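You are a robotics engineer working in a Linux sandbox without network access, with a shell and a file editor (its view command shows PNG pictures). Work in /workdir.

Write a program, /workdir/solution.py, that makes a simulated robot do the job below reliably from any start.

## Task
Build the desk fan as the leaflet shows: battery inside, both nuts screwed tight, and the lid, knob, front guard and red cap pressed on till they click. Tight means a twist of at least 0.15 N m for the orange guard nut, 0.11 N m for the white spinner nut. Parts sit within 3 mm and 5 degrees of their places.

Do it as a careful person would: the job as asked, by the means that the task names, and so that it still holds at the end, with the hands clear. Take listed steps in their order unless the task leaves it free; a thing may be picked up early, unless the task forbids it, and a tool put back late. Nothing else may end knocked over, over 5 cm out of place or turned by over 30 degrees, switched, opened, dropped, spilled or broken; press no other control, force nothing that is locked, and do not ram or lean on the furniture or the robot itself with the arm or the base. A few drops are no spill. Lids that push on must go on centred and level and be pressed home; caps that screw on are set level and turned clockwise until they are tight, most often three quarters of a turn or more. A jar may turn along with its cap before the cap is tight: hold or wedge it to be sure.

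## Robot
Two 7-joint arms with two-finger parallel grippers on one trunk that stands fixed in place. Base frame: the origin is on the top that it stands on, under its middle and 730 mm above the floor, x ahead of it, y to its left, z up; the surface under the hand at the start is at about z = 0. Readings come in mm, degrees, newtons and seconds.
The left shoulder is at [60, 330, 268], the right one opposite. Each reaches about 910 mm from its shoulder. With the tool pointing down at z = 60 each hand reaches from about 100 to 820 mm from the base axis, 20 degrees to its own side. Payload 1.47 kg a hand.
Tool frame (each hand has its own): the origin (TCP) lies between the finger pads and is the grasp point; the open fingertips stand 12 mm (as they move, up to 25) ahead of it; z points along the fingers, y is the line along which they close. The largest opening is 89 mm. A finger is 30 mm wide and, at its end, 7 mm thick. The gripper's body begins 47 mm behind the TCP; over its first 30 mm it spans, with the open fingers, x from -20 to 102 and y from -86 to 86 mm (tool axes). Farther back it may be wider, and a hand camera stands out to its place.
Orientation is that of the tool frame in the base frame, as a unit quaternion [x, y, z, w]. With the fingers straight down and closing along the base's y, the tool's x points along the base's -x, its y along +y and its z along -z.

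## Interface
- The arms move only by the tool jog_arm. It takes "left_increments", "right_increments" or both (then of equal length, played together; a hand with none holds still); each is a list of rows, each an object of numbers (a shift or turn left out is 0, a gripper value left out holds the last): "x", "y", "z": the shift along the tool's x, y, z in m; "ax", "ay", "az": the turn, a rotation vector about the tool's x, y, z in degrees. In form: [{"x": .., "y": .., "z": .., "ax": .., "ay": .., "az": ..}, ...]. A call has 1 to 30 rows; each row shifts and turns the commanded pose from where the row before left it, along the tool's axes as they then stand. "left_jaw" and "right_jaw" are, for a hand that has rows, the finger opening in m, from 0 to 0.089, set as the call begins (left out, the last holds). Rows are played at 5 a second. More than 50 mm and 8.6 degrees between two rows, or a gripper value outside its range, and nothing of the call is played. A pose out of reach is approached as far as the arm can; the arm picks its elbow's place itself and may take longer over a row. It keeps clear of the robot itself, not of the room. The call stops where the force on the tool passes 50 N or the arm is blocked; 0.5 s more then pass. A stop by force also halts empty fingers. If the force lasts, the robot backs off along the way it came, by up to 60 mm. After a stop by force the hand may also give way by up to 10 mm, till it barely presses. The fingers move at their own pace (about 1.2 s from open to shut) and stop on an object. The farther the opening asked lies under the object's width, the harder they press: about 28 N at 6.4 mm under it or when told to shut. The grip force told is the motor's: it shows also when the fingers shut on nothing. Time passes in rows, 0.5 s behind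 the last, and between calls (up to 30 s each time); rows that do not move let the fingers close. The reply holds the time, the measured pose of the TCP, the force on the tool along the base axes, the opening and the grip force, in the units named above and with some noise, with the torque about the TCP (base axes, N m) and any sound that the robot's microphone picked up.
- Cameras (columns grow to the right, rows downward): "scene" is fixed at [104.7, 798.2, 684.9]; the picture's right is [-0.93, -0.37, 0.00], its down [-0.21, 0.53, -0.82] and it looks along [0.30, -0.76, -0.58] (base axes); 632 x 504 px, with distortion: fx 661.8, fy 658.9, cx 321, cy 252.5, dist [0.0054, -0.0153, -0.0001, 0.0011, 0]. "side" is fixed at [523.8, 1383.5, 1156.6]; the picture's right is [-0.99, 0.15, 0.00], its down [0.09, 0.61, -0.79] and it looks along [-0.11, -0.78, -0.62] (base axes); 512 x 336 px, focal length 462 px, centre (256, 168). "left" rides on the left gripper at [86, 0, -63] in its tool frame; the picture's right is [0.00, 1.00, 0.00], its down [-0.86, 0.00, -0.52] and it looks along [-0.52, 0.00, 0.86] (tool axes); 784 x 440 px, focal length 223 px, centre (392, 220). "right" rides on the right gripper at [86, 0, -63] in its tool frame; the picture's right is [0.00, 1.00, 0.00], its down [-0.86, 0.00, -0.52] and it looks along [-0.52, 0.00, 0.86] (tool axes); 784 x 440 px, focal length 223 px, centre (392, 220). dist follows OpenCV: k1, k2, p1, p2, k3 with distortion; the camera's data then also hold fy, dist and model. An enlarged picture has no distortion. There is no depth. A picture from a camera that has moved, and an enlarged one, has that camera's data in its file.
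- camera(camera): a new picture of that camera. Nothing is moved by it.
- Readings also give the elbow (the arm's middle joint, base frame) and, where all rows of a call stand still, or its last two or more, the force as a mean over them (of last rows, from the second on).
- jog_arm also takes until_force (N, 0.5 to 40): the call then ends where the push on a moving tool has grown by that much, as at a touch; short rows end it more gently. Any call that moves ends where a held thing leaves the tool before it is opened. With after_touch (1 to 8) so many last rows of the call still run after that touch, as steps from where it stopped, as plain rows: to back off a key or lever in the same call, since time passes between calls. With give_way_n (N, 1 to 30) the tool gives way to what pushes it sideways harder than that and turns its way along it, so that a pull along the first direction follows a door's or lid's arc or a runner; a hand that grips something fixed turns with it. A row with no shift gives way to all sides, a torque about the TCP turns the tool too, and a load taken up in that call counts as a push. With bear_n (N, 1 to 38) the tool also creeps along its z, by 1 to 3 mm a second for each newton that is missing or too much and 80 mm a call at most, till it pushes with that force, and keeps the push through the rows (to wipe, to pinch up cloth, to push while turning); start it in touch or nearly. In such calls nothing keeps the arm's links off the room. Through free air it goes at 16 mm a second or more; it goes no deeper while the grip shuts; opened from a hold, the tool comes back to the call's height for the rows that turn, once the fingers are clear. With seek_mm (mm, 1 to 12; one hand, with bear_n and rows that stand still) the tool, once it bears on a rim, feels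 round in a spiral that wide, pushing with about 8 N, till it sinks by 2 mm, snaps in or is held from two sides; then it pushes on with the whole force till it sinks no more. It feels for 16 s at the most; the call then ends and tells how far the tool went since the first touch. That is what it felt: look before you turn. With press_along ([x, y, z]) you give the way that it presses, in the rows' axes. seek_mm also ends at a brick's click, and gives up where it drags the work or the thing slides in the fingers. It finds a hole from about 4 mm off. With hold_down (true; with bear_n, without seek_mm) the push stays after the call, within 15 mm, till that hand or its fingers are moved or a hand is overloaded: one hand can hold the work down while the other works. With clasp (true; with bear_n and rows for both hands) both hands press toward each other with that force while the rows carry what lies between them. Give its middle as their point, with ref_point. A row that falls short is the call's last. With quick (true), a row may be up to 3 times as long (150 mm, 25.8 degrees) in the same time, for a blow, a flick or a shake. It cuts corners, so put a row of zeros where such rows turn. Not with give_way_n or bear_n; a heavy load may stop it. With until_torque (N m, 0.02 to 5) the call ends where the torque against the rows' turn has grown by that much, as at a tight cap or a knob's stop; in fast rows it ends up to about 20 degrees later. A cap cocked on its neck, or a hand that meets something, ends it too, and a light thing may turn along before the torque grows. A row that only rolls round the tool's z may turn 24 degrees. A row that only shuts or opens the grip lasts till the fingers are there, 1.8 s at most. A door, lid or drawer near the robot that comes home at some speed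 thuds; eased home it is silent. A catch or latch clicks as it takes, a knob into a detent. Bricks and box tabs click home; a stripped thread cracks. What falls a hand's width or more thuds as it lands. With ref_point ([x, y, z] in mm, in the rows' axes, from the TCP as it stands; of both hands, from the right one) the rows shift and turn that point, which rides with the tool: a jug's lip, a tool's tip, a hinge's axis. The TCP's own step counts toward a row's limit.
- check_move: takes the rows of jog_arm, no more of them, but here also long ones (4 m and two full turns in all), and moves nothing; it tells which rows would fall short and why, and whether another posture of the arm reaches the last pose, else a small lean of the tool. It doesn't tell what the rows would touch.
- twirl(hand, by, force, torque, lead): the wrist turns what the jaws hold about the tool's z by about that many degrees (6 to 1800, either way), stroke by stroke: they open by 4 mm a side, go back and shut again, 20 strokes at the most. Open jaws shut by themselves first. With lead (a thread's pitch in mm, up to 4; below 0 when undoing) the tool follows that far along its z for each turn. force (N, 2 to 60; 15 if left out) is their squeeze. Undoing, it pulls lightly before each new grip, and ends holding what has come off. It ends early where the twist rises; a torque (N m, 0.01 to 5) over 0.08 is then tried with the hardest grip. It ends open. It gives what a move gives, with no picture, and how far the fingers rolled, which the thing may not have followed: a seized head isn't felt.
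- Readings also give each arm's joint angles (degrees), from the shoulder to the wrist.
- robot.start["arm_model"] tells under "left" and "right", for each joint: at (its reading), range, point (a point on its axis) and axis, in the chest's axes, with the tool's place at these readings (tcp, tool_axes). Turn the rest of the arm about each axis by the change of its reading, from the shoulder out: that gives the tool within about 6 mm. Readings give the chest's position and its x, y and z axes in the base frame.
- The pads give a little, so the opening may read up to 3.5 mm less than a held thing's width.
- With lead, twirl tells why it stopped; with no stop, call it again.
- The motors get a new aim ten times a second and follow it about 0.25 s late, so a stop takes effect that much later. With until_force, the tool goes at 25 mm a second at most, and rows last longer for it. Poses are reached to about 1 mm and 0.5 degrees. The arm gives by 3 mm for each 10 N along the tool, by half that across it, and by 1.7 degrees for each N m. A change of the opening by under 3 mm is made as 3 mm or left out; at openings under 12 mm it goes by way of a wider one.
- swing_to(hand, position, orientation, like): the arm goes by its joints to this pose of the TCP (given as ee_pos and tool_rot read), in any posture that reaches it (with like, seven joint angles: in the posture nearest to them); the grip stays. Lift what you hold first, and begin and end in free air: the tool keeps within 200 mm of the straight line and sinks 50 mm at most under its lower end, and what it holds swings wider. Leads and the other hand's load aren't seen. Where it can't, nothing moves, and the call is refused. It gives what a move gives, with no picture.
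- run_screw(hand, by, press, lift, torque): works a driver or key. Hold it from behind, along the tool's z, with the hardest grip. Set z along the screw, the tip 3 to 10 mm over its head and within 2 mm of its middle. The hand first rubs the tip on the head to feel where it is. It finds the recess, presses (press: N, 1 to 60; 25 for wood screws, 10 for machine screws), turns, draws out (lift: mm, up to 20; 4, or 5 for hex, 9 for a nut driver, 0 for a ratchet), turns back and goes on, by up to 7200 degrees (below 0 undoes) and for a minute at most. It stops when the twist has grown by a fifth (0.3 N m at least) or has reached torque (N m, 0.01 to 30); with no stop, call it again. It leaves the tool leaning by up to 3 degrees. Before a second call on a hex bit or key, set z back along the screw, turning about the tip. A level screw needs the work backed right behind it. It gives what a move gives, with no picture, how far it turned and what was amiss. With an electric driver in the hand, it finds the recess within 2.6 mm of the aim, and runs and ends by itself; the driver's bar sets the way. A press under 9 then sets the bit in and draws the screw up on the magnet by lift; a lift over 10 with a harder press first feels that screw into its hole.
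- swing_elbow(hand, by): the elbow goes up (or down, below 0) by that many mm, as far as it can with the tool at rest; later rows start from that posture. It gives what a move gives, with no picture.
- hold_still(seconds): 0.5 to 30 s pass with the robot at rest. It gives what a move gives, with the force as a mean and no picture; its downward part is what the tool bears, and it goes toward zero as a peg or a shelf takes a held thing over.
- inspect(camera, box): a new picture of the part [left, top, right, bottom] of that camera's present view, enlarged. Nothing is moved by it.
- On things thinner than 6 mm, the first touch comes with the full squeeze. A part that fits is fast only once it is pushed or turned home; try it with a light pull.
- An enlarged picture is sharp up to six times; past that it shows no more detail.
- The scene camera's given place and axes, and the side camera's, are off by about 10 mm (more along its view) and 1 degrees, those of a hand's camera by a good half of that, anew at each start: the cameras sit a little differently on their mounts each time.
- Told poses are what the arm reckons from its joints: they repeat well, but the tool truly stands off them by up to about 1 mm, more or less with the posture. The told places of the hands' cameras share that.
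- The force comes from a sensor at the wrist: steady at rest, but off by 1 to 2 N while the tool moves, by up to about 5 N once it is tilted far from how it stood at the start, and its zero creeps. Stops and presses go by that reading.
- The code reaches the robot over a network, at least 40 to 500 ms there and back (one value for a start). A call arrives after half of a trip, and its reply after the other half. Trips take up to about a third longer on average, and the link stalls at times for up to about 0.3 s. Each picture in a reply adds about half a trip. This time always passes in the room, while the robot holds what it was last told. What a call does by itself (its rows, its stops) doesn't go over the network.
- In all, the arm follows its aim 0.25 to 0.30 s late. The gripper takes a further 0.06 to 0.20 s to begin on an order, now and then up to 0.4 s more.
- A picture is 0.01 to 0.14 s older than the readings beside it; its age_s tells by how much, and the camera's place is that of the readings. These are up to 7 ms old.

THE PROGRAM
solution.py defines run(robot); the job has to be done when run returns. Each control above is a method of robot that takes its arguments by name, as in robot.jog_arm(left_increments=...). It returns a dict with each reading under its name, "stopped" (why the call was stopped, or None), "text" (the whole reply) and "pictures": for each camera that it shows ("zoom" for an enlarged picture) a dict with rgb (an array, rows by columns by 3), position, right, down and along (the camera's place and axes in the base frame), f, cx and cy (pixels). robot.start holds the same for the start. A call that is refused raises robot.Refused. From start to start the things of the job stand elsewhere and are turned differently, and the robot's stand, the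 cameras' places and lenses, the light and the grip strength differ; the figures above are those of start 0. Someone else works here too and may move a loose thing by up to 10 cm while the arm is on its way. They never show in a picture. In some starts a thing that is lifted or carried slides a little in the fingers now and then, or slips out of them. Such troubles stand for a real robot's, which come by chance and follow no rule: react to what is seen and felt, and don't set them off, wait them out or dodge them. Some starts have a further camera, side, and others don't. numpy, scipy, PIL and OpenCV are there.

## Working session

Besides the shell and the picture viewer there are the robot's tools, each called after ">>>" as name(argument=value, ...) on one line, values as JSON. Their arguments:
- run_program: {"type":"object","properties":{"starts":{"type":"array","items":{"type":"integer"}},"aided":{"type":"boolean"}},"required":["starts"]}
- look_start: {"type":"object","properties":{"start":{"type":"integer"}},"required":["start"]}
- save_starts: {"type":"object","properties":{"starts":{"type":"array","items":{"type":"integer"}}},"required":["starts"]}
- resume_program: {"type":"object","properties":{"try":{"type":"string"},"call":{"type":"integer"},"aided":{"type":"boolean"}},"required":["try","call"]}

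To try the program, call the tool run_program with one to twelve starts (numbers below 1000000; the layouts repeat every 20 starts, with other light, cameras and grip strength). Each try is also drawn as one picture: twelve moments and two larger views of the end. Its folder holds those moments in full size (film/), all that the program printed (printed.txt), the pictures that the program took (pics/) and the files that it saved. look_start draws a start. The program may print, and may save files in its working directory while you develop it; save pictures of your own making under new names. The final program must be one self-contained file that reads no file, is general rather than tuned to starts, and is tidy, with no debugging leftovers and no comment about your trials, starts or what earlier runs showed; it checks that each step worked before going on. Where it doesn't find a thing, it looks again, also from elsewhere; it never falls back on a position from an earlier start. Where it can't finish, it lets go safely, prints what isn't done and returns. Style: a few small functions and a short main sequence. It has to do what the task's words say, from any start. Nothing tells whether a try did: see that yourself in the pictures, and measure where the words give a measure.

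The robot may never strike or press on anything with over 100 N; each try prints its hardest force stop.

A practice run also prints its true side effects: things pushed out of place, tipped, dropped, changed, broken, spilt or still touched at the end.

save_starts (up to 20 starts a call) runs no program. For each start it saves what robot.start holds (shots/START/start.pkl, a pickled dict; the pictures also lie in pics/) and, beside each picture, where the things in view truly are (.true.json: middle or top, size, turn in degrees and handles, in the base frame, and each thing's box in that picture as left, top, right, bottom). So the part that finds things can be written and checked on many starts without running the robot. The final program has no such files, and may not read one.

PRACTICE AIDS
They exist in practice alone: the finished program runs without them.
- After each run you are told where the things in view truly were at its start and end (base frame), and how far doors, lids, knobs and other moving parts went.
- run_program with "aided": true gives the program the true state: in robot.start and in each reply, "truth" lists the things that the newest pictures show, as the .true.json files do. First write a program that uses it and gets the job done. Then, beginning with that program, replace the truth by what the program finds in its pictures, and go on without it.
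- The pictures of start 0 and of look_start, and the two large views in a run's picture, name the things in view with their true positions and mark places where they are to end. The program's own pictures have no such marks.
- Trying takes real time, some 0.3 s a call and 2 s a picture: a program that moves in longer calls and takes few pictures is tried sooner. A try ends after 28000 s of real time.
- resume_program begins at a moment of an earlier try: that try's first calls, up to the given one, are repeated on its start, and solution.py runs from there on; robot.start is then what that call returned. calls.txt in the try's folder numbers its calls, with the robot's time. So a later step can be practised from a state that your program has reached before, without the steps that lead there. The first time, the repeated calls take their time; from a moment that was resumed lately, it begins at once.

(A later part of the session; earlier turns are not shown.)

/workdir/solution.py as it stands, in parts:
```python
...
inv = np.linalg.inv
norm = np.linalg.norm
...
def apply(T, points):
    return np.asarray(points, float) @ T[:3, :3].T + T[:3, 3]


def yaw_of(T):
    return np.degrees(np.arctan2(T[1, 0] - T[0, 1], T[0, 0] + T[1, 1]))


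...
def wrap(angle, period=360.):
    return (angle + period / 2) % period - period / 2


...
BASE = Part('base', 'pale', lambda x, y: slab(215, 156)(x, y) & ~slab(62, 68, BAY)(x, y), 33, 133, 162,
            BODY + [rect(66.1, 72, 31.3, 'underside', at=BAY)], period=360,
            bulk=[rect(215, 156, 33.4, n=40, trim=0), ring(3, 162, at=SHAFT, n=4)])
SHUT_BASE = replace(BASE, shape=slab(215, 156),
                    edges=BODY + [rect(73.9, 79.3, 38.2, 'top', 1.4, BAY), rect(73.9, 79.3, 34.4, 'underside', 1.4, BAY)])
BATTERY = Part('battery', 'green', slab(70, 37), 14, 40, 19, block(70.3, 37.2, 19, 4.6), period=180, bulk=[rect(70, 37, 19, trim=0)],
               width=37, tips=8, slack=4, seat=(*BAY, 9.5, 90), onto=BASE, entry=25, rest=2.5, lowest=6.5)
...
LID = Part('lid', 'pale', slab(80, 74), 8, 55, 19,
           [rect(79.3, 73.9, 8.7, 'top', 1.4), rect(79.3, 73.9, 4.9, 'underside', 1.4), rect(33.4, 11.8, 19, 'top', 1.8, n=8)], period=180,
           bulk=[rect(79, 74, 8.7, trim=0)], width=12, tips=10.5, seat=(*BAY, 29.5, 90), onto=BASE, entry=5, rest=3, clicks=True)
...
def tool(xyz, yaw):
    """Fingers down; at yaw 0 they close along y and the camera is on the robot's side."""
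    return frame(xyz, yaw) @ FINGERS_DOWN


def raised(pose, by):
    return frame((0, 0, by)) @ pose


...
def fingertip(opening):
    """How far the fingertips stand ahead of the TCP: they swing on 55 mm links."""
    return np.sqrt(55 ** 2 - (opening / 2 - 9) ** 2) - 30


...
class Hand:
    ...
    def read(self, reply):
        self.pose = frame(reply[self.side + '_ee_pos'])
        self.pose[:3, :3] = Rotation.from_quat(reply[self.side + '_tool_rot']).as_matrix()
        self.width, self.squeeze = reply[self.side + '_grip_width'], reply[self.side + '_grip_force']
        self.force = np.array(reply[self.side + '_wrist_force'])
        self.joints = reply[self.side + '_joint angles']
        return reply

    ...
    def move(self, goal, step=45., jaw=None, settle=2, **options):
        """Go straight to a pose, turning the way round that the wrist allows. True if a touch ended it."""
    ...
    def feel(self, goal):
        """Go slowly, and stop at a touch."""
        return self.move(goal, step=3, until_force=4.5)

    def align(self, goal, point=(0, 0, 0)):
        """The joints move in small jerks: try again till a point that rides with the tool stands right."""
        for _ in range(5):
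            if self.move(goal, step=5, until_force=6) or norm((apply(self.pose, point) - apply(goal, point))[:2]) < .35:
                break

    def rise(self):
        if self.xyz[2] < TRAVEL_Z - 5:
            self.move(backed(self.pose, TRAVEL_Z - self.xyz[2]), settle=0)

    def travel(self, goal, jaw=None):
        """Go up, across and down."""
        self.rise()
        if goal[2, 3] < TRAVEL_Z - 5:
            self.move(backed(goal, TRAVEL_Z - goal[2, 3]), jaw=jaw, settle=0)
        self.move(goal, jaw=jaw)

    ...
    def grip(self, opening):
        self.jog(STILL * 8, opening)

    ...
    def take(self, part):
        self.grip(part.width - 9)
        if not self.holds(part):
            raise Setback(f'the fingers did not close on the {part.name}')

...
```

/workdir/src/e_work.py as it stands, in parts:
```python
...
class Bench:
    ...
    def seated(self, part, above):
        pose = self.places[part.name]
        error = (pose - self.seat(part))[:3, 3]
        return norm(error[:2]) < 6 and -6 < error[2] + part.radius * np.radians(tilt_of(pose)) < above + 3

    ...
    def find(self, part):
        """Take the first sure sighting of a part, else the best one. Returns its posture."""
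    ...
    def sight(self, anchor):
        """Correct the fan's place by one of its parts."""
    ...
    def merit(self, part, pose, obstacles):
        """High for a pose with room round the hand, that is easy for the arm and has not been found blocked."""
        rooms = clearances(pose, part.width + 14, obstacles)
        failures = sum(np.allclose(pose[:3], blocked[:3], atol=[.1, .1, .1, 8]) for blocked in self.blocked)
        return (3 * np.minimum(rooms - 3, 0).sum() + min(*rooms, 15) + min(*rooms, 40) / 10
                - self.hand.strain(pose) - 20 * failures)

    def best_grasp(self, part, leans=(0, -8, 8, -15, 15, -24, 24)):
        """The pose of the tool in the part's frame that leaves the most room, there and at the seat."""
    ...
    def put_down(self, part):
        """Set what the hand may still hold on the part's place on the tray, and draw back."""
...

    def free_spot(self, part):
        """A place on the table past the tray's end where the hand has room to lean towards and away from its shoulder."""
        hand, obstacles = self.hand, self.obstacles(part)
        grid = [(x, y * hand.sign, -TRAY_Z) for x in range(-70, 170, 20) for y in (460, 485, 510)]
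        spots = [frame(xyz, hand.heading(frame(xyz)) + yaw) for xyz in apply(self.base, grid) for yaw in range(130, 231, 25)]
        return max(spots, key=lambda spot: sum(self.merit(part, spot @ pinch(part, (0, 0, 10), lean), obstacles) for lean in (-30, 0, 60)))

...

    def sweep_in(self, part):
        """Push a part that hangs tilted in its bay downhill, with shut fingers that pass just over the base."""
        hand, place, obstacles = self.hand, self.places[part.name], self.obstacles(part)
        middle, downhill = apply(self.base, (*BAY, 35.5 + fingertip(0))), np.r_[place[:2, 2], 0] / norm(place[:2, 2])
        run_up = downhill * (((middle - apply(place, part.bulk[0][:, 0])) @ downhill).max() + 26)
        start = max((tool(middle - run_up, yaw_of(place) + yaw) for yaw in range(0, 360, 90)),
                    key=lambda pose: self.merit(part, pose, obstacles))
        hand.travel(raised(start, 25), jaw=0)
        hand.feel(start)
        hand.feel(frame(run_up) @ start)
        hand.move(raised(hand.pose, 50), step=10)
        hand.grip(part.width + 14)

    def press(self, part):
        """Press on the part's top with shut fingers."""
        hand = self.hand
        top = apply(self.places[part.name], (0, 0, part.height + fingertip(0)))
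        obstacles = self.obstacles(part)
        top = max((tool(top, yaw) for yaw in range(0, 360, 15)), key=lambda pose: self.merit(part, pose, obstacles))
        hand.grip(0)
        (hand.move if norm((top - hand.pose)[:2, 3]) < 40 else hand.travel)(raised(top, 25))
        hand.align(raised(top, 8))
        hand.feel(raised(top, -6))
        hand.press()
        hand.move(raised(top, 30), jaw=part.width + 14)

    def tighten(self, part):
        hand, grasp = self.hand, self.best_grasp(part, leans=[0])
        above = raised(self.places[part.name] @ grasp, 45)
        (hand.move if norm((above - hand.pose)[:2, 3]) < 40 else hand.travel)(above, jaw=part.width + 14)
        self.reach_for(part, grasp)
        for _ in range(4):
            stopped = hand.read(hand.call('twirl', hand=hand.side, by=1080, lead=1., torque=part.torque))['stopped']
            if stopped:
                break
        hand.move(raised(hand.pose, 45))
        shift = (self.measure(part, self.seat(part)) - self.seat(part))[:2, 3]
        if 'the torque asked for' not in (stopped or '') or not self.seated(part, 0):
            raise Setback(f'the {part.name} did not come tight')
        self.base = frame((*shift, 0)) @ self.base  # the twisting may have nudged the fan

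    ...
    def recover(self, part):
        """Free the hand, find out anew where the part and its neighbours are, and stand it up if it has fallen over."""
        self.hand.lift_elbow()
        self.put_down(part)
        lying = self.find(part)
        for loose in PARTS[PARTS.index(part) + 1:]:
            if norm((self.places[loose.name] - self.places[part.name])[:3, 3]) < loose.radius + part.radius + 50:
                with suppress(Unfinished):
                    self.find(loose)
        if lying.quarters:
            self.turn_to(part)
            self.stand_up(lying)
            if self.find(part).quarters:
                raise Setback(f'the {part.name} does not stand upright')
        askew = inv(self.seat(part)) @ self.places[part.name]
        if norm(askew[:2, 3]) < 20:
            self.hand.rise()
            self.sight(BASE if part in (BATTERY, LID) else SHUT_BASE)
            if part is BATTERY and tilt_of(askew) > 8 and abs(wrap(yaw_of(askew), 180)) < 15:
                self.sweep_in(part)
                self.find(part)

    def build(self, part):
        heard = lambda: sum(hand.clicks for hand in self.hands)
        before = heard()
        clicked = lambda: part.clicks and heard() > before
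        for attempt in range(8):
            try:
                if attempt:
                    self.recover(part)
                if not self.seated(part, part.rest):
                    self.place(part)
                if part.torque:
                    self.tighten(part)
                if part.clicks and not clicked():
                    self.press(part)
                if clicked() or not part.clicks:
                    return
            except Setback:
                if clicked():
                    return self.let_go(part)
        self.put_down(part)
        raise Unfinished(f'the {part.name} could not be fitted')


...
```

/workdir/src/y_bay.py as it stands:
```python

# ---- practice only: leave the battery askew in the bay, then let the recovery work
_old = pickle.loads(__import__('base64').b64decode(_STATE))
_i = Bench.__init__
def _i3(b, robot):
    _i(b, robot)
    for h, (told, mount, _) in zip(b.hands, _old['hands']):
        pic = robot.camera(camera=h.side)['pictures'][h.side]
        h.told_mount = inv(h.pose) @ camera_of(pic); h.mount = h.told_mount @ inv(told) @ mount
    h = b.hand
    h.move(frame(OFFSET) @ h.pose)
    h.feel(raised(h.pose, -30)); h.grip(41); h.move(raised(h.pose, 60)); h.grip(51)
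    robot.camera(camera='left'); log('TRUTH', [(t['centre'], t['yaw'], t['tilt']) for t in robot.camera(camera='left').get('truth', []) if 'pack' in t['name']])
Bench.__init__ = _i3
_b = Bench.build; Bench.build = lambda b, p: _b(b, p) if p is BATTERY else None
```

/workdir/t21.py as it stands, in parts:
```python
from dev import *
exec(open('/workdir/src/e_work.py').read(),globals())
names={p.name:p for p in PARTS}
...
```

```bash
cd /workdir && cat $(ls -d runs/048*)/log.txt | grep -v 'posture' | grep -v "until_force': 6" | sed -e 's/ j \[[^]]*\] el \[[^]]*\]//' | cut -c1-180 | head -60
```

```text
[206   346s] jog_a l  -> [228.2, 22.4, 88.7] y89.8 t0.3 w 36.8 21.8 F [-0.1, 0.0, -0.8] M [0.0, -0.03, -0.01]  
[207   349s] jog_a l {'until_force': 4.5} -> [228.5, 21.9, 61.0] y89.8 t0.4 w 36.8 22.5 F [-0.3, -0.6, 1.0] M [0.11, -0.06, -0.01] stopped in row 12 (left hand): TOUCH 
[208   351s] jog_a l {'left_jaw': 0.041} -> [228.5, 22.0, 61.5] y89.8 t0.3 w 41.2 0.1 F [-0.5, 0.0, 1.9] M [0.05, -0.02, 0.01]  
[209   353s] jog_a l  -> [228.5, 22.0, 120.9] y89.8 t0.3 w 41.2 0.0 F [-0.1, 0.2, 0.1] M [-0.03, -0.02, -0.01]  
[210   356s] jog_a l {'left_jaw': 0.051} -> [228.5, 22.0, 120.9] y89.8 t0.3 w 51.2 0.0 F [-0.1, 0.0, 0.4] M [0.01, -0.03, -0.01]  
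[212   356s] TRUTH [([226.0, 22.0, 29.0], -90.0, 25)]
[212   356s] CHECKPOINT 212
[212   356s] ===== battery
[213   357s] swing l {'hand': 'left', 'by': 250} -> [228.5, 22.0, 120.9] y89.8 t0.3 w 51.2 0.0 F [-0.2, 0.1, 0.1] M [-0.01, -0.04, -0.01]  ['left hand out of reach, approached as f
[214   358s] jog_a l  -> [228.4, 22.2, 146.3] y89.8 t0.3 w 51.2 0.0 F [-0.1, -0.1, 0.5] M [0.03, -0.02, -0.01]  
[215   360s] jog_a l {'left_jaw': 0.0512} -> [228.3, 22.4, 165.9] y89.8 t0.3 w 51.2 0.1 F [0.0, -0.4, 0.3] M [0.06, -0.01, -0.01]  
[216   360s]    fit battery  [391.   136.35   4.  ] yaw 0.0 tilt [0. 0.] q 0.00 moved [-0.  0.  0.] T [226.0, 22.0, 29.0] -90.0 25
[216   360s]    fit battery 2 [391.   136.35   4.  ] yaw 0.0 tilt [0. 0.] q 0.00 moved [-0.  0.  0.] T [226.0, 22.0, 29.0] -90.0 25
[217   363s] jog_a l  -> [228.3, 23.0, 270.9] y89.8 t0.3 w 51.2 0.1 F [0.0, -0.1, 0.5] M [0.02, -0.01, -0.01]  
[218   367s] jog_a l  -> [283.3, -0.3, 288.4] y0.2 t0.1 w 51.2 0.0 F [-0.4, -0.2, 0.5] M [0.04, -0.07, -0.01]  
[220   367s]    fit battery  [224.14  21.44  27.44] yaw 90.0 tilt [0. 0.] q 1.00 moved [-1.36 -2.39 23.44] T [226.0, 22.0, 29.0] -90.0 25
[222   370s] jog_a l  -> [283.3, 59.6, 288.5] y0.1 t0.1 w 51.2 0.0 F [-0.2, -0.1, 0.6] M [0.03, -0.04, -0.01]  
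[224   372s] jog_a l  -> [283.8, -0.8, 288.8] y0.1 t0.1 w 51.2 0.1 F [0.2, 0.1, 0.7] M [-0.02, 0.02, -0.01]  
[224   372s]    confirm battery  [224.85  21.39  23.02] yaw 89.8 tilt [0. 0.] q 0.97 moved [ 0.7  -0.05 -4.42] T [226.0, 22.0, 29.0] -90.0 25
[224   372s] FOUND battery 0 [224.85  21.39  23.02] yaw 89.8 tilt [0. 0.]
[225   372s]    fit blade  [245.22 170.59   4.  ] yaw -3.9 tilt [0. 0.] q 0.95 moved [-2.63 -0.5   0.  ] T [240.0, 161.0, 15.0] -120.0 0
[225   372s] FOUND blade 0 [245.22 170.59   4.  ] yaw -3.9 tilt [0. 0.]
[226   372s]    sight base  [282.72   0.22   4.  ] yaw -0.0 tilt [0. 0.] q 0.84 moved [-0.78  0.39  0.  ] T [283.0, 0.0, 85.0] -90.0 0
[226   372s] seat [ 3.72 -0.75  9.52] 0.0
[226   372s] grasp [224.85  21.39  55.19] yaw 89.8 tilt [0. 0.] room -3.2
[226   372s] seat [ 3.72 -0.75  9.52] 0.0
[226   372s] grasp [224.85  21.39  55.19] yaw 89.8 tilt [0. 0.] room -3.2
[227   378s] jog_a l {'left_jaw': 0.051} -> [224.6, 21.8, 270.1] y89.6 t0.4 w 51.2 0.1 F [0.1, 0.3, 0.4] M [-0.04, 0.01, -0.01]  
[228   380s] jog_a l {'left_jaw': 0.051} -> [224.6, 21.4, 100.1] y90.0 t0.2 w 51.2 0.0 F [-0.2, 0.0, 0.4] M [0.01, -0.04, 0.0]  
[229   380s]    fit battery  [226.42  21.94  23.02] yaw 90.3 tilt [0. 0.] q 0.90 moved [1.57 0.55 0.  ] T [226.0, 22.0, 29.0] -90.0 25
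[231   385s] jog_a l {'until_force': 4.5} -> [226.7, 22.0, 60.5] y90.5 t0.3 w 51.2 0.2 F [-0.6, 0.4, 1.7] M [0.01, -0.07, 0.0] stopped in row 8 (left hand): TOUCH 
[231   385s] setback the fingers met something beside the battery
[231   385s] SETBACK the fingers met something beside the battery
[231   385s] CHECKPOINT 231
[232   386s] swing l {'hand': 'left', 'by': 250} -> [226.7, 22.0, 60.6] y90.5 t0.3 w 51.2 0.1 F [-0.5, 0.4, 1.2] M [0.01, -0.06, 0.01]  ['left hand out of reach, approached as far 
[233   388s] jog_a l  -> [226.4, 22.3, 85.1] y90.5 t0.4 w 51.2 0.0 F [-0.2, 0.1, 0.7] M [0.0, -0.04, -0.01]  
[234   389s] jog_a l {'left_jaw': 0.0512} -> [226.6, 22.0, 105.2] y90.5 t0.4 w 51.2 0.1 F [-0.1, 0.2, 0.6] M [-0.03, -0.02, -0.01]  
[235   389s]    fit battery  [226.83  22.21  23.02] yaw 90.1 tilt [0. 0.] q 0.90 moved [0.42 0.28 0.  ] T [226.0, 22.0, 29.0] -90.0 25
[236   392s] jog_a l  -> [225.9, 23.1, 270.4] y90.5 t0.4 w 51.2 0.1 F [0.1, 0.1, 0.7] M [-0.03, 0.0, 0.0]  
[238   393s] jog_a l  -> [226.2, 82.7, 270.5] y90.5 t0.4 w 51.2 0.0 F [0.0, -0.2, 0.6] M [0.04, -0.01, -0.01]  
[240   395s] jog_a l  -> [226.6, 22.7, 270.2] y90.5 t0.4 w 51.2 0.0 F [0.1, 0.3, 0.6] M [-0.04, 0.02, 0.0]  
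[240   395s]    confirm battery  [226.58  20.57  29.06] yaw 90.0 tilt [0. 0.] q 1.00 moved [-0.25 -1.65  6.05] T [226.0, 22.0, 29.0] -90.0 25
[240   395s] FOUND battery 0 [226.58  20.57  29.06] yaw 90.0 tilt [0. 0.]
[241   395s]    fit blade  [246.69 170.04   4.  ] yaw -3.6 tilt [0. 0.] q 0.95 moved [ 1.47 -0.55  0.  ] T [240.0, 161.0, 15.0] -120.0 0
[241   395s] FOUND blade 0 [246.69 170.04   4.  ] yaw -3.6 tilt [0. 0.]
[242   395s]    sight base  [284.26  -0.4    4.  ] yaw -0.0 tilt [0. 0.] q 0.85 moved [ 1.54 -0.61  0.  ] T [283.0, 0.0, 85.0] -90.0 0
[242   395s] seat [ 3.91 -0.95 15.56] 0.0
[242   395s] grasp [226.58  17.2   61.59] yaw 90.0 tilt [8. 0.] room 6.5
[242   395s] grasp [226.58  17.2   61.59] yaw 90.0 tilt [8. 0.] room 6.5
[243   399s] jog_a l {'left_jaw': 0.051} -> [225.8, -12.7, 267.8] y90.0 t8.1 w 51.2 0.1 F [-0.2, 0.1, 0.5] M [-0.03, -0.03, -0.01]  
[244   402s] jog_a l {'left_jaw': 0.051} -> [227.7, 11.8, 106.8] y90.0 t8.0 w 51.2 0.1 F [-0.5, 0.1, 1.0] M [-0.03, -0.07, -0.02]  
[245   402s]    fit battery  [226.81  23.44  21.01] yaw 90.1 tilt [0. 0.] q 0.87 moved [ 0.23  2.88 -8.06] T [226.0, 22.0, 29.0] -90.0 25
[245   402s] setback the battery has moved
[245   402s] SETBACK the battery has moved
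[245   402s] CHECKPOINT 245
[246   403s] swing l {'hand': 'left', 'by': 250} -> [227.7, 11.7, 106.9] y90.0 t8.0 w 51.2 0.0 F [-0.3, 0.0, 0.9] M [-0.01, -0.03, -0.01]  ['left hand out of reach, approached as f
[247   405s] jog_a l  -> [227.9, 8.2, 132.3] y90.0 t8.0 w 51.2 0.0 F [-0.3, 0.1, 0.7] M [-0.02, -0.04, -0.02]  
[248   406s] jog_a l {'left_jaw': 0.0512} -> [227.2, 5.1, 151.2] y90.0 t8.0 w 51.2 0.1 F [-0.3, 0.1, 0.7] M [-0.02, -0.04, -0.02]  
[249   406s]    fit battery  [226.57  23.8   21.01] yaw 90.4 tilt [0. 0.] q 1.00 moved [-0.24  0.36  0.  ] T [226.0, 22.0, 29.0] -90.0 25
[250   408s] jog_a l  -> [226.5, -11.1, 268.7] y90.0 t8.0 w 51.2 0.1 F [-0.6, 0.2, 0.3] M [-0.03, -0.08, -0.02]  
```

```bash
cd /workdir && cat $(ls -d runs/048*)/log.txt | grep 'SETBACK\|confirm batt\|left_jaw.: 0.0}\|4.5}' | sed -e 's/ j \[[^]]*\] el \[[^]]*\]//' | cut -c1-170 | tail -32; grep -o 'T \[2[0-9.]*, 2[0-9.]*, [0-9.]*\] -[0-9.]* [0-9]*' runs/048*/log.txt | uniq; ls runs/048*/ | grep battery | tail -3
```

```text
[207   349s] jog_a l {'until_force': 4.5} -> [228.5, 21.9, 61.0] y89.8 t0.4 w 36.8 22.5 F [-0.3, -0.6, 1.0] M [0.11, -0.06, -0.01] stopped in row 12 (left hand): TOUCH 
[224   372s]    confirm battery  [224.85  21.39  23.02] yaw 89.8 tilt [0. 0.] q 0.97 moved [ 0.7  -0.05 -4.42] T [226.0, 22.0, 29.0] -90.0 25
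[231   385s] jog_a l {'until_force': 4.5} -> [226.7, 22.0, 60.5] y90.5 t0.3 w 51.2 0.2 F [-0.6, 0.4, 1.7] M [0.01, -0.07, 0.0] stopped in row 8 (left hand): TOUCH 
[231   385s] SETBACK the fingers met something beside the battery
[240   395s]    confirm battery  [226.58  20.57  29.06] yaw 90.0 tilt [0. 0.] q 1.00 moved [-0.25 -1.65  6.05] T [226.0, 22.0, 29.0] -90.0 25
[245   402s] SETBACK the battery has moved
[254   412s]    confirm battery  [226.56  18.37  29.52] yaw 90.0 tilt [0. 0.] q 0.97 moved [-0.01 -5.43  8.51] T [226.0, 22.0, 29.0] -90.0 25
[259   418s] SETBACK the battery has moved
[268   428s]    confirm battery  [226.55  18.93  29.38] yaw 90.0 tilt [0. 0.] q 1.00 moved [-0.14 -5.18  8.4 ] T [226.0, 22.0, 29.0] -90.0 25
[273   434s] SETBACK the battery has moved
[282   445s]    confirm battery  [226.52  21.29  28.7 ] yaw 89.9 tilt [0. 0.] q 0.96 moved [-0.12 -0.77  4.01] T [226.0, 22.0, 29.0] -90.0 25
[287   452s] SETBACK the battery has moved
[296   462s]    confirm battery  [229.88  20.76  23.4 ] yaw 90.9 tilt [ -3.13 -20.85] q 0.99 moved [ 3.09 -3.17  2.51] T [226.0, 22.0, 29.0] -90.0 25
[299   468s] jog_a l {'left_jaw': 0.0} -> [272.1, 13.8, 269.6] y1.0 t0.3 w 0.0 21.8 F [-0.6, 0.0, 0.5] M [0.01, -0.09, 0.0]  
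[300   470s] jog_a l {'left_jaw': 0.0} -> [271.1, 15.5, 89.1] y1.0 t0.3 w 0.0 21.2 F [-0.6, -0.1, 0.6] M [0.02, -0.09, 0.0]  
[301   474s] jog_a l {'until_force': 4.5} -> [271.2, 15.0, 63.9] y1.0 t0.3 w 0.0 21.5 F [-0.6, 0.0, 0.8] M [0.0, -0.1, 0.0]  
[302   476s] jog_a l {'until_force': 4.5} -> [251.7, 17.8, 65.1] y0.9 t0.2 w 0.0 21.5 F [0.7, 0.3, 1.2] M [-0.02, -0.03, -0.01] stopped in row 10 (left hand): TOUCH 
[310   487s]    confirm battery  [219.34  21.57  23.6 ] yaw 89.9 tilt [0. 0.] q 0.99 moved [ 2.29 -0.22 -3.08] T [222.0, 22.0, 29.0] -90.0 21
[316   501s] jog_a l {'until_force': 4.5} -> [222.3, 20.5, 53.9] y89.8 t8.1 w 50.4 0.1 F [0.3, 0.2, 3.5] M [-0.02, -0.04, -0.01]  
[317   501s] SETBACK the battery has moved
[326   512s]    confirm battery  [225.3   19.84  24.2 ] yaw 90.6 tilt [ -2.49 -18.84] q 1.00 moved [ 3.01 -2.98  2.59] T [222.0, 22.0, 29.0] -90.0 21
[329   518s] jog_a l {'left_jaw': 0.0} -> [266.9, 15.6, 270.2] y0.5 t0.1 w 0.0 22.7 F [-0.2, 0.0, 0.7] M [0.0, -0.04, -0.01]  
[330   521s] jog_a l {'left_jaw': 0.0} -> [267.7, 16.3, 89.1] y0.6 t0.2 w 0.0 22.2 F [-0.5, 0.0, 0.5] M [0.01, -0.07, -0.01]  
[331   524s] jog_a l {'until_force': 4.5} -> [267.0, 15.6, 64.2] y0.5 t0.5 w 0.0 22.5 F [-0.8, 0.2, 1.0] M [-0.02, -0.12, -0.01]  
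[332   526s] jog_a l {'until_force': 4.5} -> [251.9, 17.3, 64.7] y0.6 t0.2 w 0.0 22.1 F [1.6, 0.2, 1.0] M [0.01, -0.08, -0.01] stopped in row 8 (left hand): TOUCH 
[340   538s]    confirm battery  [219.21  21.77  24.2 ] yaw 90.0 tilt [0. 0.] q 0.97 moved [1.19 0.59 0.  ] T [222.0, 22.0, 29.0] -90.0 21
[347   553s] jog_a l {'until_force': 4.5} -> [222.0, 21.2, 53.8] y90.1 t8.2 w 50.4 0.2 F [0.7, 0.4, 2.4] M [-0.05, -0.04, -0.02]  
[348   553s] SETBACK the battery has moved
[357   564s]    confirm battery  [222.34  18.18  29.15] yaw 90.0 tilt [0. 0.] q 0.99 moved [ 0.11 -4.95  7.56] T [222.0, 22.0, 29.0] -90.0 21
T [226.0, 22.0, 29.0] -90.0 25
T [222.0, 22.0, 29.0] -90.0 21
c352_battery.jpg
c357_battery.jpg
c362_battery.jpg
```

```bash
cd /workdir && python3 - <<'E'
p='src/e_work.py'; s=open(p).read()
old=s[s.index("    def sweep_in("):s.index("    def press(self, part):")]
s=s.replace(old,'')
new='''    def ease_in(self, part, side):
        """Sweep a part that hangs on one side of its bay to the middle with shut fingers, and press it down."""
        hand, seat, obstacles = self.hand, self.seat(part), self.obstacles(part)
        above = lambda y, yaw: tool(apply(seat, (0, y * side, part.entry + 1 + fingertip(0))), yaw_of(seat) + yaw)
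        yaw = max(range(0, 360, 90), key=lambda yaw: self.merit(part, above(48, yaw), obstacles))
        hand.travel(raised(above(48, yaw), 25), jaw=0)
        hand.feel(above(48, yaw))
        hand.feel(above(0, yaw))
        hand.move(raised(hand.pose, 25), step=10)
        self.press(part)

    def tighten(self, part):
'''
s=s.replace("    def tighten(self, part):\n",new,1)
old=s[s.index("        askew = inv(self.seat(part))"):s.index("    def build(")]
new='''        off = inv(self.seat(part)) @ self.places[part.name]
        if norm(off[:2, 3]) < 20:
            self.hand.rise()
            self.sight(BASE if part in (BATTERY, LID) else SHUT_BASE)
            if part is BATTERY and not self.seated(part, part.rest) and off[2, 3] < 19 and abs(wrap(yaw_of(off), 180)) < 10:
                self.ease_in(part, np.sign(off[1, 3]))
                self.find(part)

'''
s=s.replace(old,new); open(p,'w').write(s)
E
./build.sh e_work.py state115.pkl && cat src/y_bay.py >> solution.py && echo 'OFFSET=(6,0,0)' >> solution.py
```

```text
1103 ../solution.py
```

>>> resume_program(try="043_start115", call=202, aided=true)

```text
start 115: the program ran to its end; ended at 888 s after 319 calls; force stops 6, the hardest at 53 N; side effects: none; picture: runs/049_start115/film.png
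truly, at the start (base frame, mm): desk fan base middle [284.0, 0.0, 85.0], turned -90.0 degrees; green battery pack middle [389.0, 135.0, 14.0], turned 0.0 degrees; white rear guard middle [368.0, 282.0, 24.0], turned -90.0 degrees; blue fan blade middle [240.0, 161.0, 15.0], turned -120.0 degrees; grey battery lid middle [224.0, -152.0, 14.0], turned -90.0 degrees; yellow speed knob middle [214.0, -240.0, 13.0], turned -90.0 degrees; orange guard nut middle [324.0, -135.0, 11.0], turned -90.0 degrees; white spinner nut middle [399.0, -135.0, 15.0], turned -90.0 degrees; blue rimmed front guard middle [366.0, -282.0, 33.0], turned -90.0 degrees; red centre cap middle [214.0, -310.0, 13.0], turned -90.0 degrees; black parts tray middle [314.0, 0.0, 4.0], turned -90.0 degrees; fan leaflet middle [581.0, 310.0, 133.0], turned -90.0 degrees
truly, at the end (base frame, mm): desk fan base middle [287.0, -4.0, 85.0], turned -90.0 degrees; green battery pack middle [226.0, 18.0, 29.0], turned -90.0 degrees; white rear guard middle [370.0, 279.0, 24.0], turned -90.0 degrees; blue fan blade middle [241.0, 158.0, 15.0], turned -120.0 degrees; grey battery lid middle [226.0, -155.0, 14.0], turned -90.0 degrees; yellow speed knob middle [216.0, -243.0, 13.0], turned -90.0 degrees; orange guard nut middle [326.0, -137.0, 11.0], turned -90.0 degrees; white spinner nut middle [401.0, -138.0, 15.0], turned -90.0 degrees; blue rimmed front guard middle [368.0, -285.0, 33.0], turned -90.0 degrees; red centre cap middle [216.0, -313.0, 13.0], turned -90.0 degrees; fan leaflet middle [581.0, 310.0, 133.0], turned -90.0 degrees
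```

```bash
cd /workdir && cat $(ls -d runs/049*)/log.txt | grep -v 'posture' | grep -v "until_force': 6" | sed -e 's/ j \[[^]]*\] el \[[^]]*\]//' | cut -c1-170 | sed -n '/confirm/,$p' | head -48
```

```text
[224   372s]    confirm battery  [221.34  22.59  20.43] yaw 89.9 tilt [0. 0.] q 1.00 moved [0.01 0.   0.  ] T [222.0, 22.0, 29.0] -90.0 22
[224   372s] FOUND battery 0 [221.34  22.59  20.43] yaw 89.9 tilt [0. 0.]
[225   372s]    fit blade  [245.08 171.04   4.  ] yaw -4.6 tilt [0. 0.] q 0.95 moved [-2.78 -0.05  0.  ] T [240.0, 161.0, 15.0] -120.0 0
[225   372s] FOUND blade 0 [245.08 171.04   4.  ] yaw -4.6 tilt [0. 0.]
[226   372s]    sight base  [282.59   0.53   4.  ] yaw -0.0 tilt [0. 0.] q 0.80 moved [-0.91  0.7   0.  ] T [283.0, 0.0, 85.0] -90.0 0
[226   372s] seat [0.34 0.14 6.93] 0.0
[227   377s] jog_a l {'left_jaw': 0.0} -> [172.7, 23.1, 269.6] y89.8 t0.3 w 0.0 21.6 F [0.5, -0.1, 0.5] M [0.02, 0.07, -0.02]  
[228   380s] jog_a l {'left_jaw': 0.0} -> [172.4, 22.1, 89.3] y89.7 t0.6 w 0.0 21.5 F [-0.1, -0.2, 0.7] M [0.03, -0.03, 0.0]  
[229   383s] jog_a l {'until_force': 4.5} -> [172.9, 22.0, 63.6] y90.2 t0.3 w 0.0 21.4 F [0.1, 0.1, 0.5] M [-0.01, 0.01, -0.01]  
[230   388s] jog_a l {'until_force': 4.5} -> [221.2, 22.0, 64.2] y90.3 t0.2 w 0.0 21.2 F [-1.1, -0.2, 1.2] M [0.04, -0.07, 0.0]  
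[231   390s] jog_a l  -> [220.5, 22.2, 88.5] y90.2 t0.2 w 0.0 21.0 F [-0.5, 0.1, 0.7] M [-0.01, -0.07, -0.01]  
[232   392s] jog_a l {'left_jaw': 0.0} -> [220.8, 22.0, 89.5] y90.2 t0.2 w 0.0 21.7 F [-0.5, -0.1, 0.4] M [0.01, -0.07, -0.01]  
[233   395s] jog_a l  -> [221.1, 22.5, 88.0] y149.9 t0.3 w 0.0 21.4 F [-0.1, 0.1, 0.5] M [-0.01, -0.02, -0.01]  
[239   405s] jog_a l {'until_force': 4.5} -> [221.6, 23.0, 68.3] y149.9 t0.3 w 0.0 20.9 F [-0.4, 0.7, 2.5] M [-0.03, -0.03, -0.01] stopped in row 4 (left hand): TOUCH 
[240   406s] jog_a l  -> [221.7, 22.7, 68.2] y149.9 t0.5 w 0.0 21.3 F [-0.3, 0.2, 3.3] M [-0.06, -0.06, 0.0]  
[241   408s] jog_a l  -> [221.7, 22.5, 68.1] y149.9 t0.3 w 0.0 21.8 F [-2.3, 3.0, 9.1] M [0.01, -0.14, 0.01]  
[242   410s] jog_a l  -> [221.7, 22.4, 68.1] y150.0 t0.3 w 0.0 21.2 F [-2.8, 4.0, 11.8] M [0.01, -0.14, 0.02]  
[243   411s] jog_a l  -> [221.7, 22.2, 68.1] y150.0 t0.4 w 0.0 21.4 F [-3.3, 4.8, 14.2] M [0.05, -0.13, 0.04]  
[244   413s] jog_a l  -> [221.6, 22.2, 68.0] y150.0 t0.6 w 0.0 21.8 F [-4.3, 5.2, 18.5] M [0.03, -0.19, 0.05]  
[245   414s] jog_a l  -> [221.6, 22.1, 67.9] y150.0 t0.6 w 0.0 21.3 F [-5.0, 6.3, 21.0] M [0.05, -0.21, 0.06]  
[246   416s] jog_a l  -> [221.6, 22.1, 67.8] y150.0 t0.7 w 0.0 21.5 F [-6.3, 8.4, 26.1] M [0.1, -0.24, 0.07]  
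[247   418s] jog_a l  -> [221.7, 22.0, 67.8] y150.0 t0.8 w 0.0 21.8 F [-7.2, 9.6, 28.9] M [0.1, -0.27, 0.08]  
[248   419s] jog_a l  -> [221.5, 21.4, 67.8] y150.0 t0.8 w 0.0 21.5 F [-8.6, 11.2, 33.9] M [0.1, -0.31, 0.1]  
[249   421s] jog_a l  -> [221.5, 21.1, 67.7] y150.0 t0.9 w 0.0 21.4 F [-9.1, 11.3, 35.6] M [0.07, -0.35, 0.12]  
[250   422s] jog_a l  -> [221.5, 21.0, 67.6] y150.0 t1.0 w 0.0 20.7 F [-9.8, 12.1, 38.1] M [0.11, -0.38, 0.12]  
[251   424s] jog_a l  -> [221.8, 20.8, 67.1] y150.1 t1.2 w 0.0 21.7 F [-11.3, 14.4, 43.5] M [0.15, -0.42, 0.06]  
[252   425s] jog_a l  -> [221.5, 20.9, 68.1] y150.1 t1.4 w 0.0 21.7 F [-1.3, 1.0, 4.0] M [-0.01, -0.07, -0.01] stopped in row 4 (left hand): the force on the tool passed 
[253   427s] jog_a l {'left_jaw': 0.051} -> [221.8, 22.2, 92.8] y150.1 t0.4 w 50.8 0.1 F [-0.1, 0.2, 0.3] M [-0.03, -0.02, -0.01]  ['stops so far: 1, the hardest at 51 N'
[254   427s]    fit battery  [227.06  21.58  20.75] yaw 94.9 tilt [ -4.5  -14.64] q 1.00 moved [ 5.72 -1.01  0.32] T [222.0, 20.0, 29.0] -90.0 21
[255   429s] jog_a l  -> [222.3, 22.8, 270.1] y150.1 t0.2 w 50.8 0.2 F [-0.4, 0.2, 0.3] M [-0.02, -0.07, -0.01]  ['stops so far: 1, the hardest at 51 N']
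[257   431s] jog_a l  -> [221.6, 82.6, 269.6] y150.0 t0.2 w 50.8 0.0 F [-0.4, 0.3, 0.5] M [-0.05, -0.07, -0.01]  ['stops so far: 1, the hardest at 51 N']
[259   433s] jog_a l  -> [222.4, 22.6, 269.4] y150.0 t0.2 w 50.8 0.1 F [-0.3, 0.3, 0.6] M [-0.04, -0.05, -0.01]  ['stops so far: 1, the hardest at 51 N']
[259   433s]    confirm battery  [224.46  20.31  20.75] yaw 90.4 tilt [0. 0.] q 0.95 moved [-2.61 -1.27  0.  ] T [222.0, 20.0, 29.0] -90.0 21
[259   433s] FOUND battery 0 [224.46  20.31  20.75] yaw 90.4 tilt [0. 0.]
[259   433s] seat [ 3.46 -2.14  7.25] 0.0
[259   433s] grasp [224.46  20.31  52.92] yaw 90.4 tilt [0. 0.] room -3.0
[259   433s] seat [ 3.46 -2.14  7.25] 0.0
[259   433s] grasp [224.46  20.31  52.92] yaw 90.4 tilt [0. 0.] room -3.0
[260   436s] jog_a l {'left_jaw': 0.051} -> [224.4, 19.7, 270.7] y90.3 t0.2 w 50.8 0.0 F [-0.3, 0.0, 0.6] M [0.0, -0.05, -0.01]  ['stops so far: 1, the hardest at 51 N']
[261   438s] jog_a l {'left_jaw': 0.051} -> [224.9, 21.1, 98.1] y90.4 t0.2 w 50.8 0.1 F [-0.2, -0.1, 0.6] M [0.02, -0.03, -0.01]  ['stops so far: 1, the hardest at 51 N']
[262   438s]    fit battery  [222.88  23.48  20.75] yaw 89.9 tilt [0. 0.] q 1.00 moved [-1.58  3.17  0.  ] T [222.0, 20.0, 29.0] -90.0 21
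[268   450s] jog_a l {'until_force': 4.5} -> [222.7, 23.2, 57.9] y89.8 t0.0 w 50.8 0.0 F [-0.5, 0.1, 0.6] M [0.0, -0.08, -0.01] stopped in row 8 (left hand): TOUCH ['stop
[268   450s] setback the fingers met something beside the battery
[268   450s] SETBACK the fingers met something beside the battery
[268   450s] CHECKPOINT 268
[269   451s] swing l {'hand': 'left', 'by': 250} -> [222.5, 23.3, 58.0] y89.8 t0.0 w 50.8 0.0 F [-0.7, -0.1, 0.5] M [0.03, -0.1, -0.01]  ['left hand out of reach, approac
[270   452s] jog_a l  -> [222.4, 23.7, 83.3] y89.8 t0.0 w 50.8 0.0 F [-0.5, -0.1, 0.5] M [0.02, -0.07, -0.01]  ['stops so far: 1, the hardest at 51 N']
[271   454s] jog_a l {'left_jaw': 0.051} -> [222.7, 23.4, 103.2] y89.8 t0.0 w 50.8 0.0 F [-0.4, -0.1, 0.5] M [0.02, -0.05, -0.02]  ['stops so far: 1, the hardest at 51 N'
```

```bash
cd /workdir && grep 'seat \[\|confirm batt' runs/049*/log.txt | cut -c1-150 | tail -9; python3 - <<'E'
p='src/e_work.py'; s=open(p).read()
old=s[s.index("    def ease_in("):s.index("    def tighten(self, part):")]
s=s.replace(old,'')
new='''    def lift_out(self, part):
        """Centre a part that hangs in its bay with the fingers just over the rim, then take it and put it back on the tray."""
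        hand, self.places[part.name] = self.hand, raised(self.seat(part), part.lowest - 1.5)
        grasp = self.best_grasp(part, leans=[0])
        low = self.places[part.name] @ grasp
        hand.travel(raised(low, 45), jaw=part.width + 30)
        hand.align(raised(low, 14))
        hand.grip(part.width - 3)
        hand.grip(part.width + 8)
        hand.feel(low)
        hand.take(part)
        hand.move(raised(low, 30), step=5)
        self.held = inv(grasp)
        self.put_down(part)

    def free_spot(self, part):
'''
s=s.replace("    def free_spot(self, part):\n",new,1)
old=s[s.index("        off = inv(self.seat(part))"):s.index("    def build(")]
new='''        off = inv(self.seat(part)) @ self.places[part.name]
        if norm(off[:2, 3]) < 20:
            self.hand.rise()
            self.sight(BASE if part in (BATTERY, LID) else SHUT_BASE)
            if part is BATTERY and not self.seated(part, part.rest) and off[2, 3] < 19 and abs(wrap(yaw_of(off), 180)) < 10:
                self.lift_out(part)
                self.find(part)

'''
s=s.replace(old,new); open(p,'w').write(s)
E
./build.sh e_work.py state115.pkl && cat src/y_bay.py >> solution.py && echo 'OFFSET=(8,0,0)' >> solution.py
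```

```text
[436   732s] seat [-0.2  -0.56 13.26] 0.0
[464   786s]    confirm battery  [225.6   16.9   22.27] yaw 90.6 tilt [0. 0.] q 0.95 moved [-4.26  1.49 -4.49] T [224.0, 17.0, 29.0] -90.0 21
[464   786s] seat [ 0.85 -1.64  8.77] 0.0
[464   786s] seat [ 0.85 -1.64  8.77] 0.0
[483   819s]    confirm battery  [224.74  17.05  26.54] yaw 90.0 tilt [0. 0.] q 0.88 moved [-0.07 -5.75  6.92] T [224.0, 17.0, 29.0] -90.0 21
[490   829s]    confirm battery  [223.33  17.83  19.07] yaw 90.4 tilt [0. 0.] q 0.98 moved [-0.08 -0.38  0.  ] T [224.0, 17.0, 29.0] -90.0 21
[492   829s] seat [-0.48 -0.82  5.57] 0.0
[520   883s]    confirm battery  [227.41  18.73  18.52] yaw 90.8 tilt [0. 0.] q 1.00 moved [-1.98 -2.64  0.  ] T [226.0, 18.0, 29.0] -90.0 22
[520   883s] seat [3.6  0.08 5.02] 0.0
1107 ../solution.py
```

>>> resume_program(try="043_start115", call=202, aided=true)

```text
start 115: the program ran to its end; ended at 398 s after 34 calls; force stops 0; side effects: none; picture: runs/050_start115/film.png
truly, at the start (base frame, mm): desk fan base middle [284.0, 0.0, 85.0], turned -90.0 degrees; green battery pack middle [389.0, 135.0, 14.0], turned 0.0 degrees; white rear guard middle [368.0, 282.0, 24.0], turned -90.0 degrees; blue fan blade middle [240.0, 161.0, 15.0], turned -120.0 degrees; grey battery lid middle [224.0, -152.0, 14.0], turned -90.0 degrees; yellow speed knob middle [214.0, -240.0, 13.0], turned -90.0 degrees; orange guard nut middle [324.0, -135.0, 11.0], turned -90.0 degrees; white spinner nut middle [399.0, -135.0, 15.0], turned -90.0 degrees; blue rimmed front guard middle [366.0, -282.0, 33.0], turned -90.0 degrees; red centre cap middle [214.0, -310.0, 13.0], turned -90.0 degrees; black parts tray middle [314.0, 0.0, 4.0], turned -90.0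 degrees; fan leaflet middle [581.0, 310.0, 133.0], turned -90.0 degrees
truly, at the end (base frame, mm): desk fan base middle [283.0, 0.0, 85.0], turned -90.0 degrees; green battery pack middle [223.0, 21.0, 29.0], turned -90.0 degrees; white rear guard middle [368.0, 282.0, 24.0], turned -90.0 degrees; blue fan blade middle [240.0, 161.0, 15.0], turned -120.0 degrees; grey battery lid middle [224.0, -152.0, 14.0], turned -90.0 degrees; yellow speed knob middle [214.0, -240.0, 13.0], turned -90.0 degrees; orange guard nut middle [324.0, -135.0, 11.0], turned -90.0 degrees; white spinner nut middle [399.0, -135.0, 15.0], turned -90.0 degrees; blue rimmed front guard middle [366.0, -282.0, 33.0], turned -90.0 degrees; red centre cap middle [214.0, -310.0, 13.0], turned -90.0 degrees; black parts tray middle [314.0, 0.0, 4.0], turned -90.0 degrees
```

```bash
cd /workdir && cat $(ls -d runs/050*)/log.txt | grep -v 'posture' | sed -e 's/ j \[[^]]*\] el \[[^]]*\]//' | cut -c1-165 | sed -n '/confirm/,$p' | head -32;  grep 'SETBACK\|seat \[\|END' runs/050*/log.txt | cut -c1-120
```

```text
[224   372s]    confirm battery  [225.46  23.32  23.88] yaw 89.9 tilt [0. 0.] q 1.00 moved [0.03 0.05 0.  ] T [227.0, 23.0, 30.0] -90.0 25
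[224   372s] FOUND battery 0 [225.46  23.32  23.88] yaw 89.9 tilt [0. 0.]
[225   372s]    fit blade  [245.19 170.66   4.  ] yaw -3.9 tilt [0. 0.] q 0.95 moved [-2.67 -0.43  0.  ] T [240.0, 161.0, 15.0] -120.0 0
[225   372s] FOUND blade 0 [245.19 170.66   4.  ] yaw -3.9 tilt [0. 0.]
[226   372s]    sight base  [282.68   0.25   4.  ] yaw -0.0 tilt [0. 0.] q 0.82 moved [-0.82  0.42  0.  ] T [283.0, 0.0, 85.0] -90.0 0
[226   372s] seat [ 4.37  1.14 10.38] 0.0
[226   372s] grasp [221.09  22.18  50.67] yaw 90.0 tilt [0. 0.] room 0.5
[227   379s] jog_a l {'left_jaw': 0.067} -> [221.2, 23.2, 269.4] y89.7 t0.0 w 67.2 0.1 F [0.1, 0.2, 0.5] M [-0.02, 0.01, -0.01]  
[228   381s] jog_a l {'left_jaw': 0.067} -> [221.4, 21.3, 95.9] y90.2 t0.3 w 67.2 0.0 F [-0.3, -0.1, 0.7] M [0.02, -0.05, -0.01]  
[229   384s] jog_a l {'until_force': 6} -> [221.7, 22.6, 63.9] y89.8 t0.1 w 67.2 0.0 F [0.0, -0.1, 0.5] M [0.03, -0.01, -0.01]  
[230   385s] jog_a l {'until_force': 6} -> [221.0, 21.2, 65.2] y89.8 t0.1 w 67.2 0.0 F [0.0, 0.2, 0.4] M [-0.03, -0.01, -0.01]  
[231   387s] jog_a l {'until_force': 6} -> [220.8, 22.1, 64.8] y89.8 t0.4 w 67.2 0.1 F [0.1, 0.0, 0.3] M [0.01, 0.0, -0.01]  
[232   390s] jog_a l {'left_jaw': 0.034} -> [220.8, 22.1, 64.8] y89.8 t0.4 w 34.4 0.0 F [-0.2, 0.1, 0.4] M [-0.01, -0.03, -0.01]  
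[233   392s] jog_a l {'left_jaw': 0.045} -> [220.8, 22.1, 64.8] y89.8 t0.4 w 45.2 0.1 F [0.0, -0.1, 0.5] M [0.02, -0.01, -0.01]  
[234   394s] jog_a l {'until_force': 4.5} -> [221.3, 22.4, 53.4] y90.3 t0.0 w 45.2 0.0 F [0.0, 0.1, 1.4] M [-0.01, -0.01, 0.0] stopped in row 7 (left hand): TOUCH 
[235   396s] jog_a l {'left_jaw': 0.028} -> [224.6, 20.8, 58.0] y90.2 t0.5 w 29.6 14.8 F [4.7, 2.4, 10.4] M [0.13, 0.0, -0.15]  
[235   396s] setback the fingers did not close on the battery
[235   396s] seat [0. 0. 5.] 0.0
[236   398s] jog_a l  -> [221.8, 22.9, 101.5] y90.2 t0.4 w 27.6 0.0 F [-0.1, 0.2, 0.7] M [-0.03, -0.03, -0.01] stopped in row 2 (left hand): the held thing left the 
[236   398s] setback stopped in row 2 (left hand): the held thing left the tool; the commanded pose is now the measured one
[236   398s] END real 64
[226   372s] seat [ 4.37  1.14 10.38] 0.0
[235   396s] seat [0. 0. 5.] 0.0
[236   398s] END real 64
```

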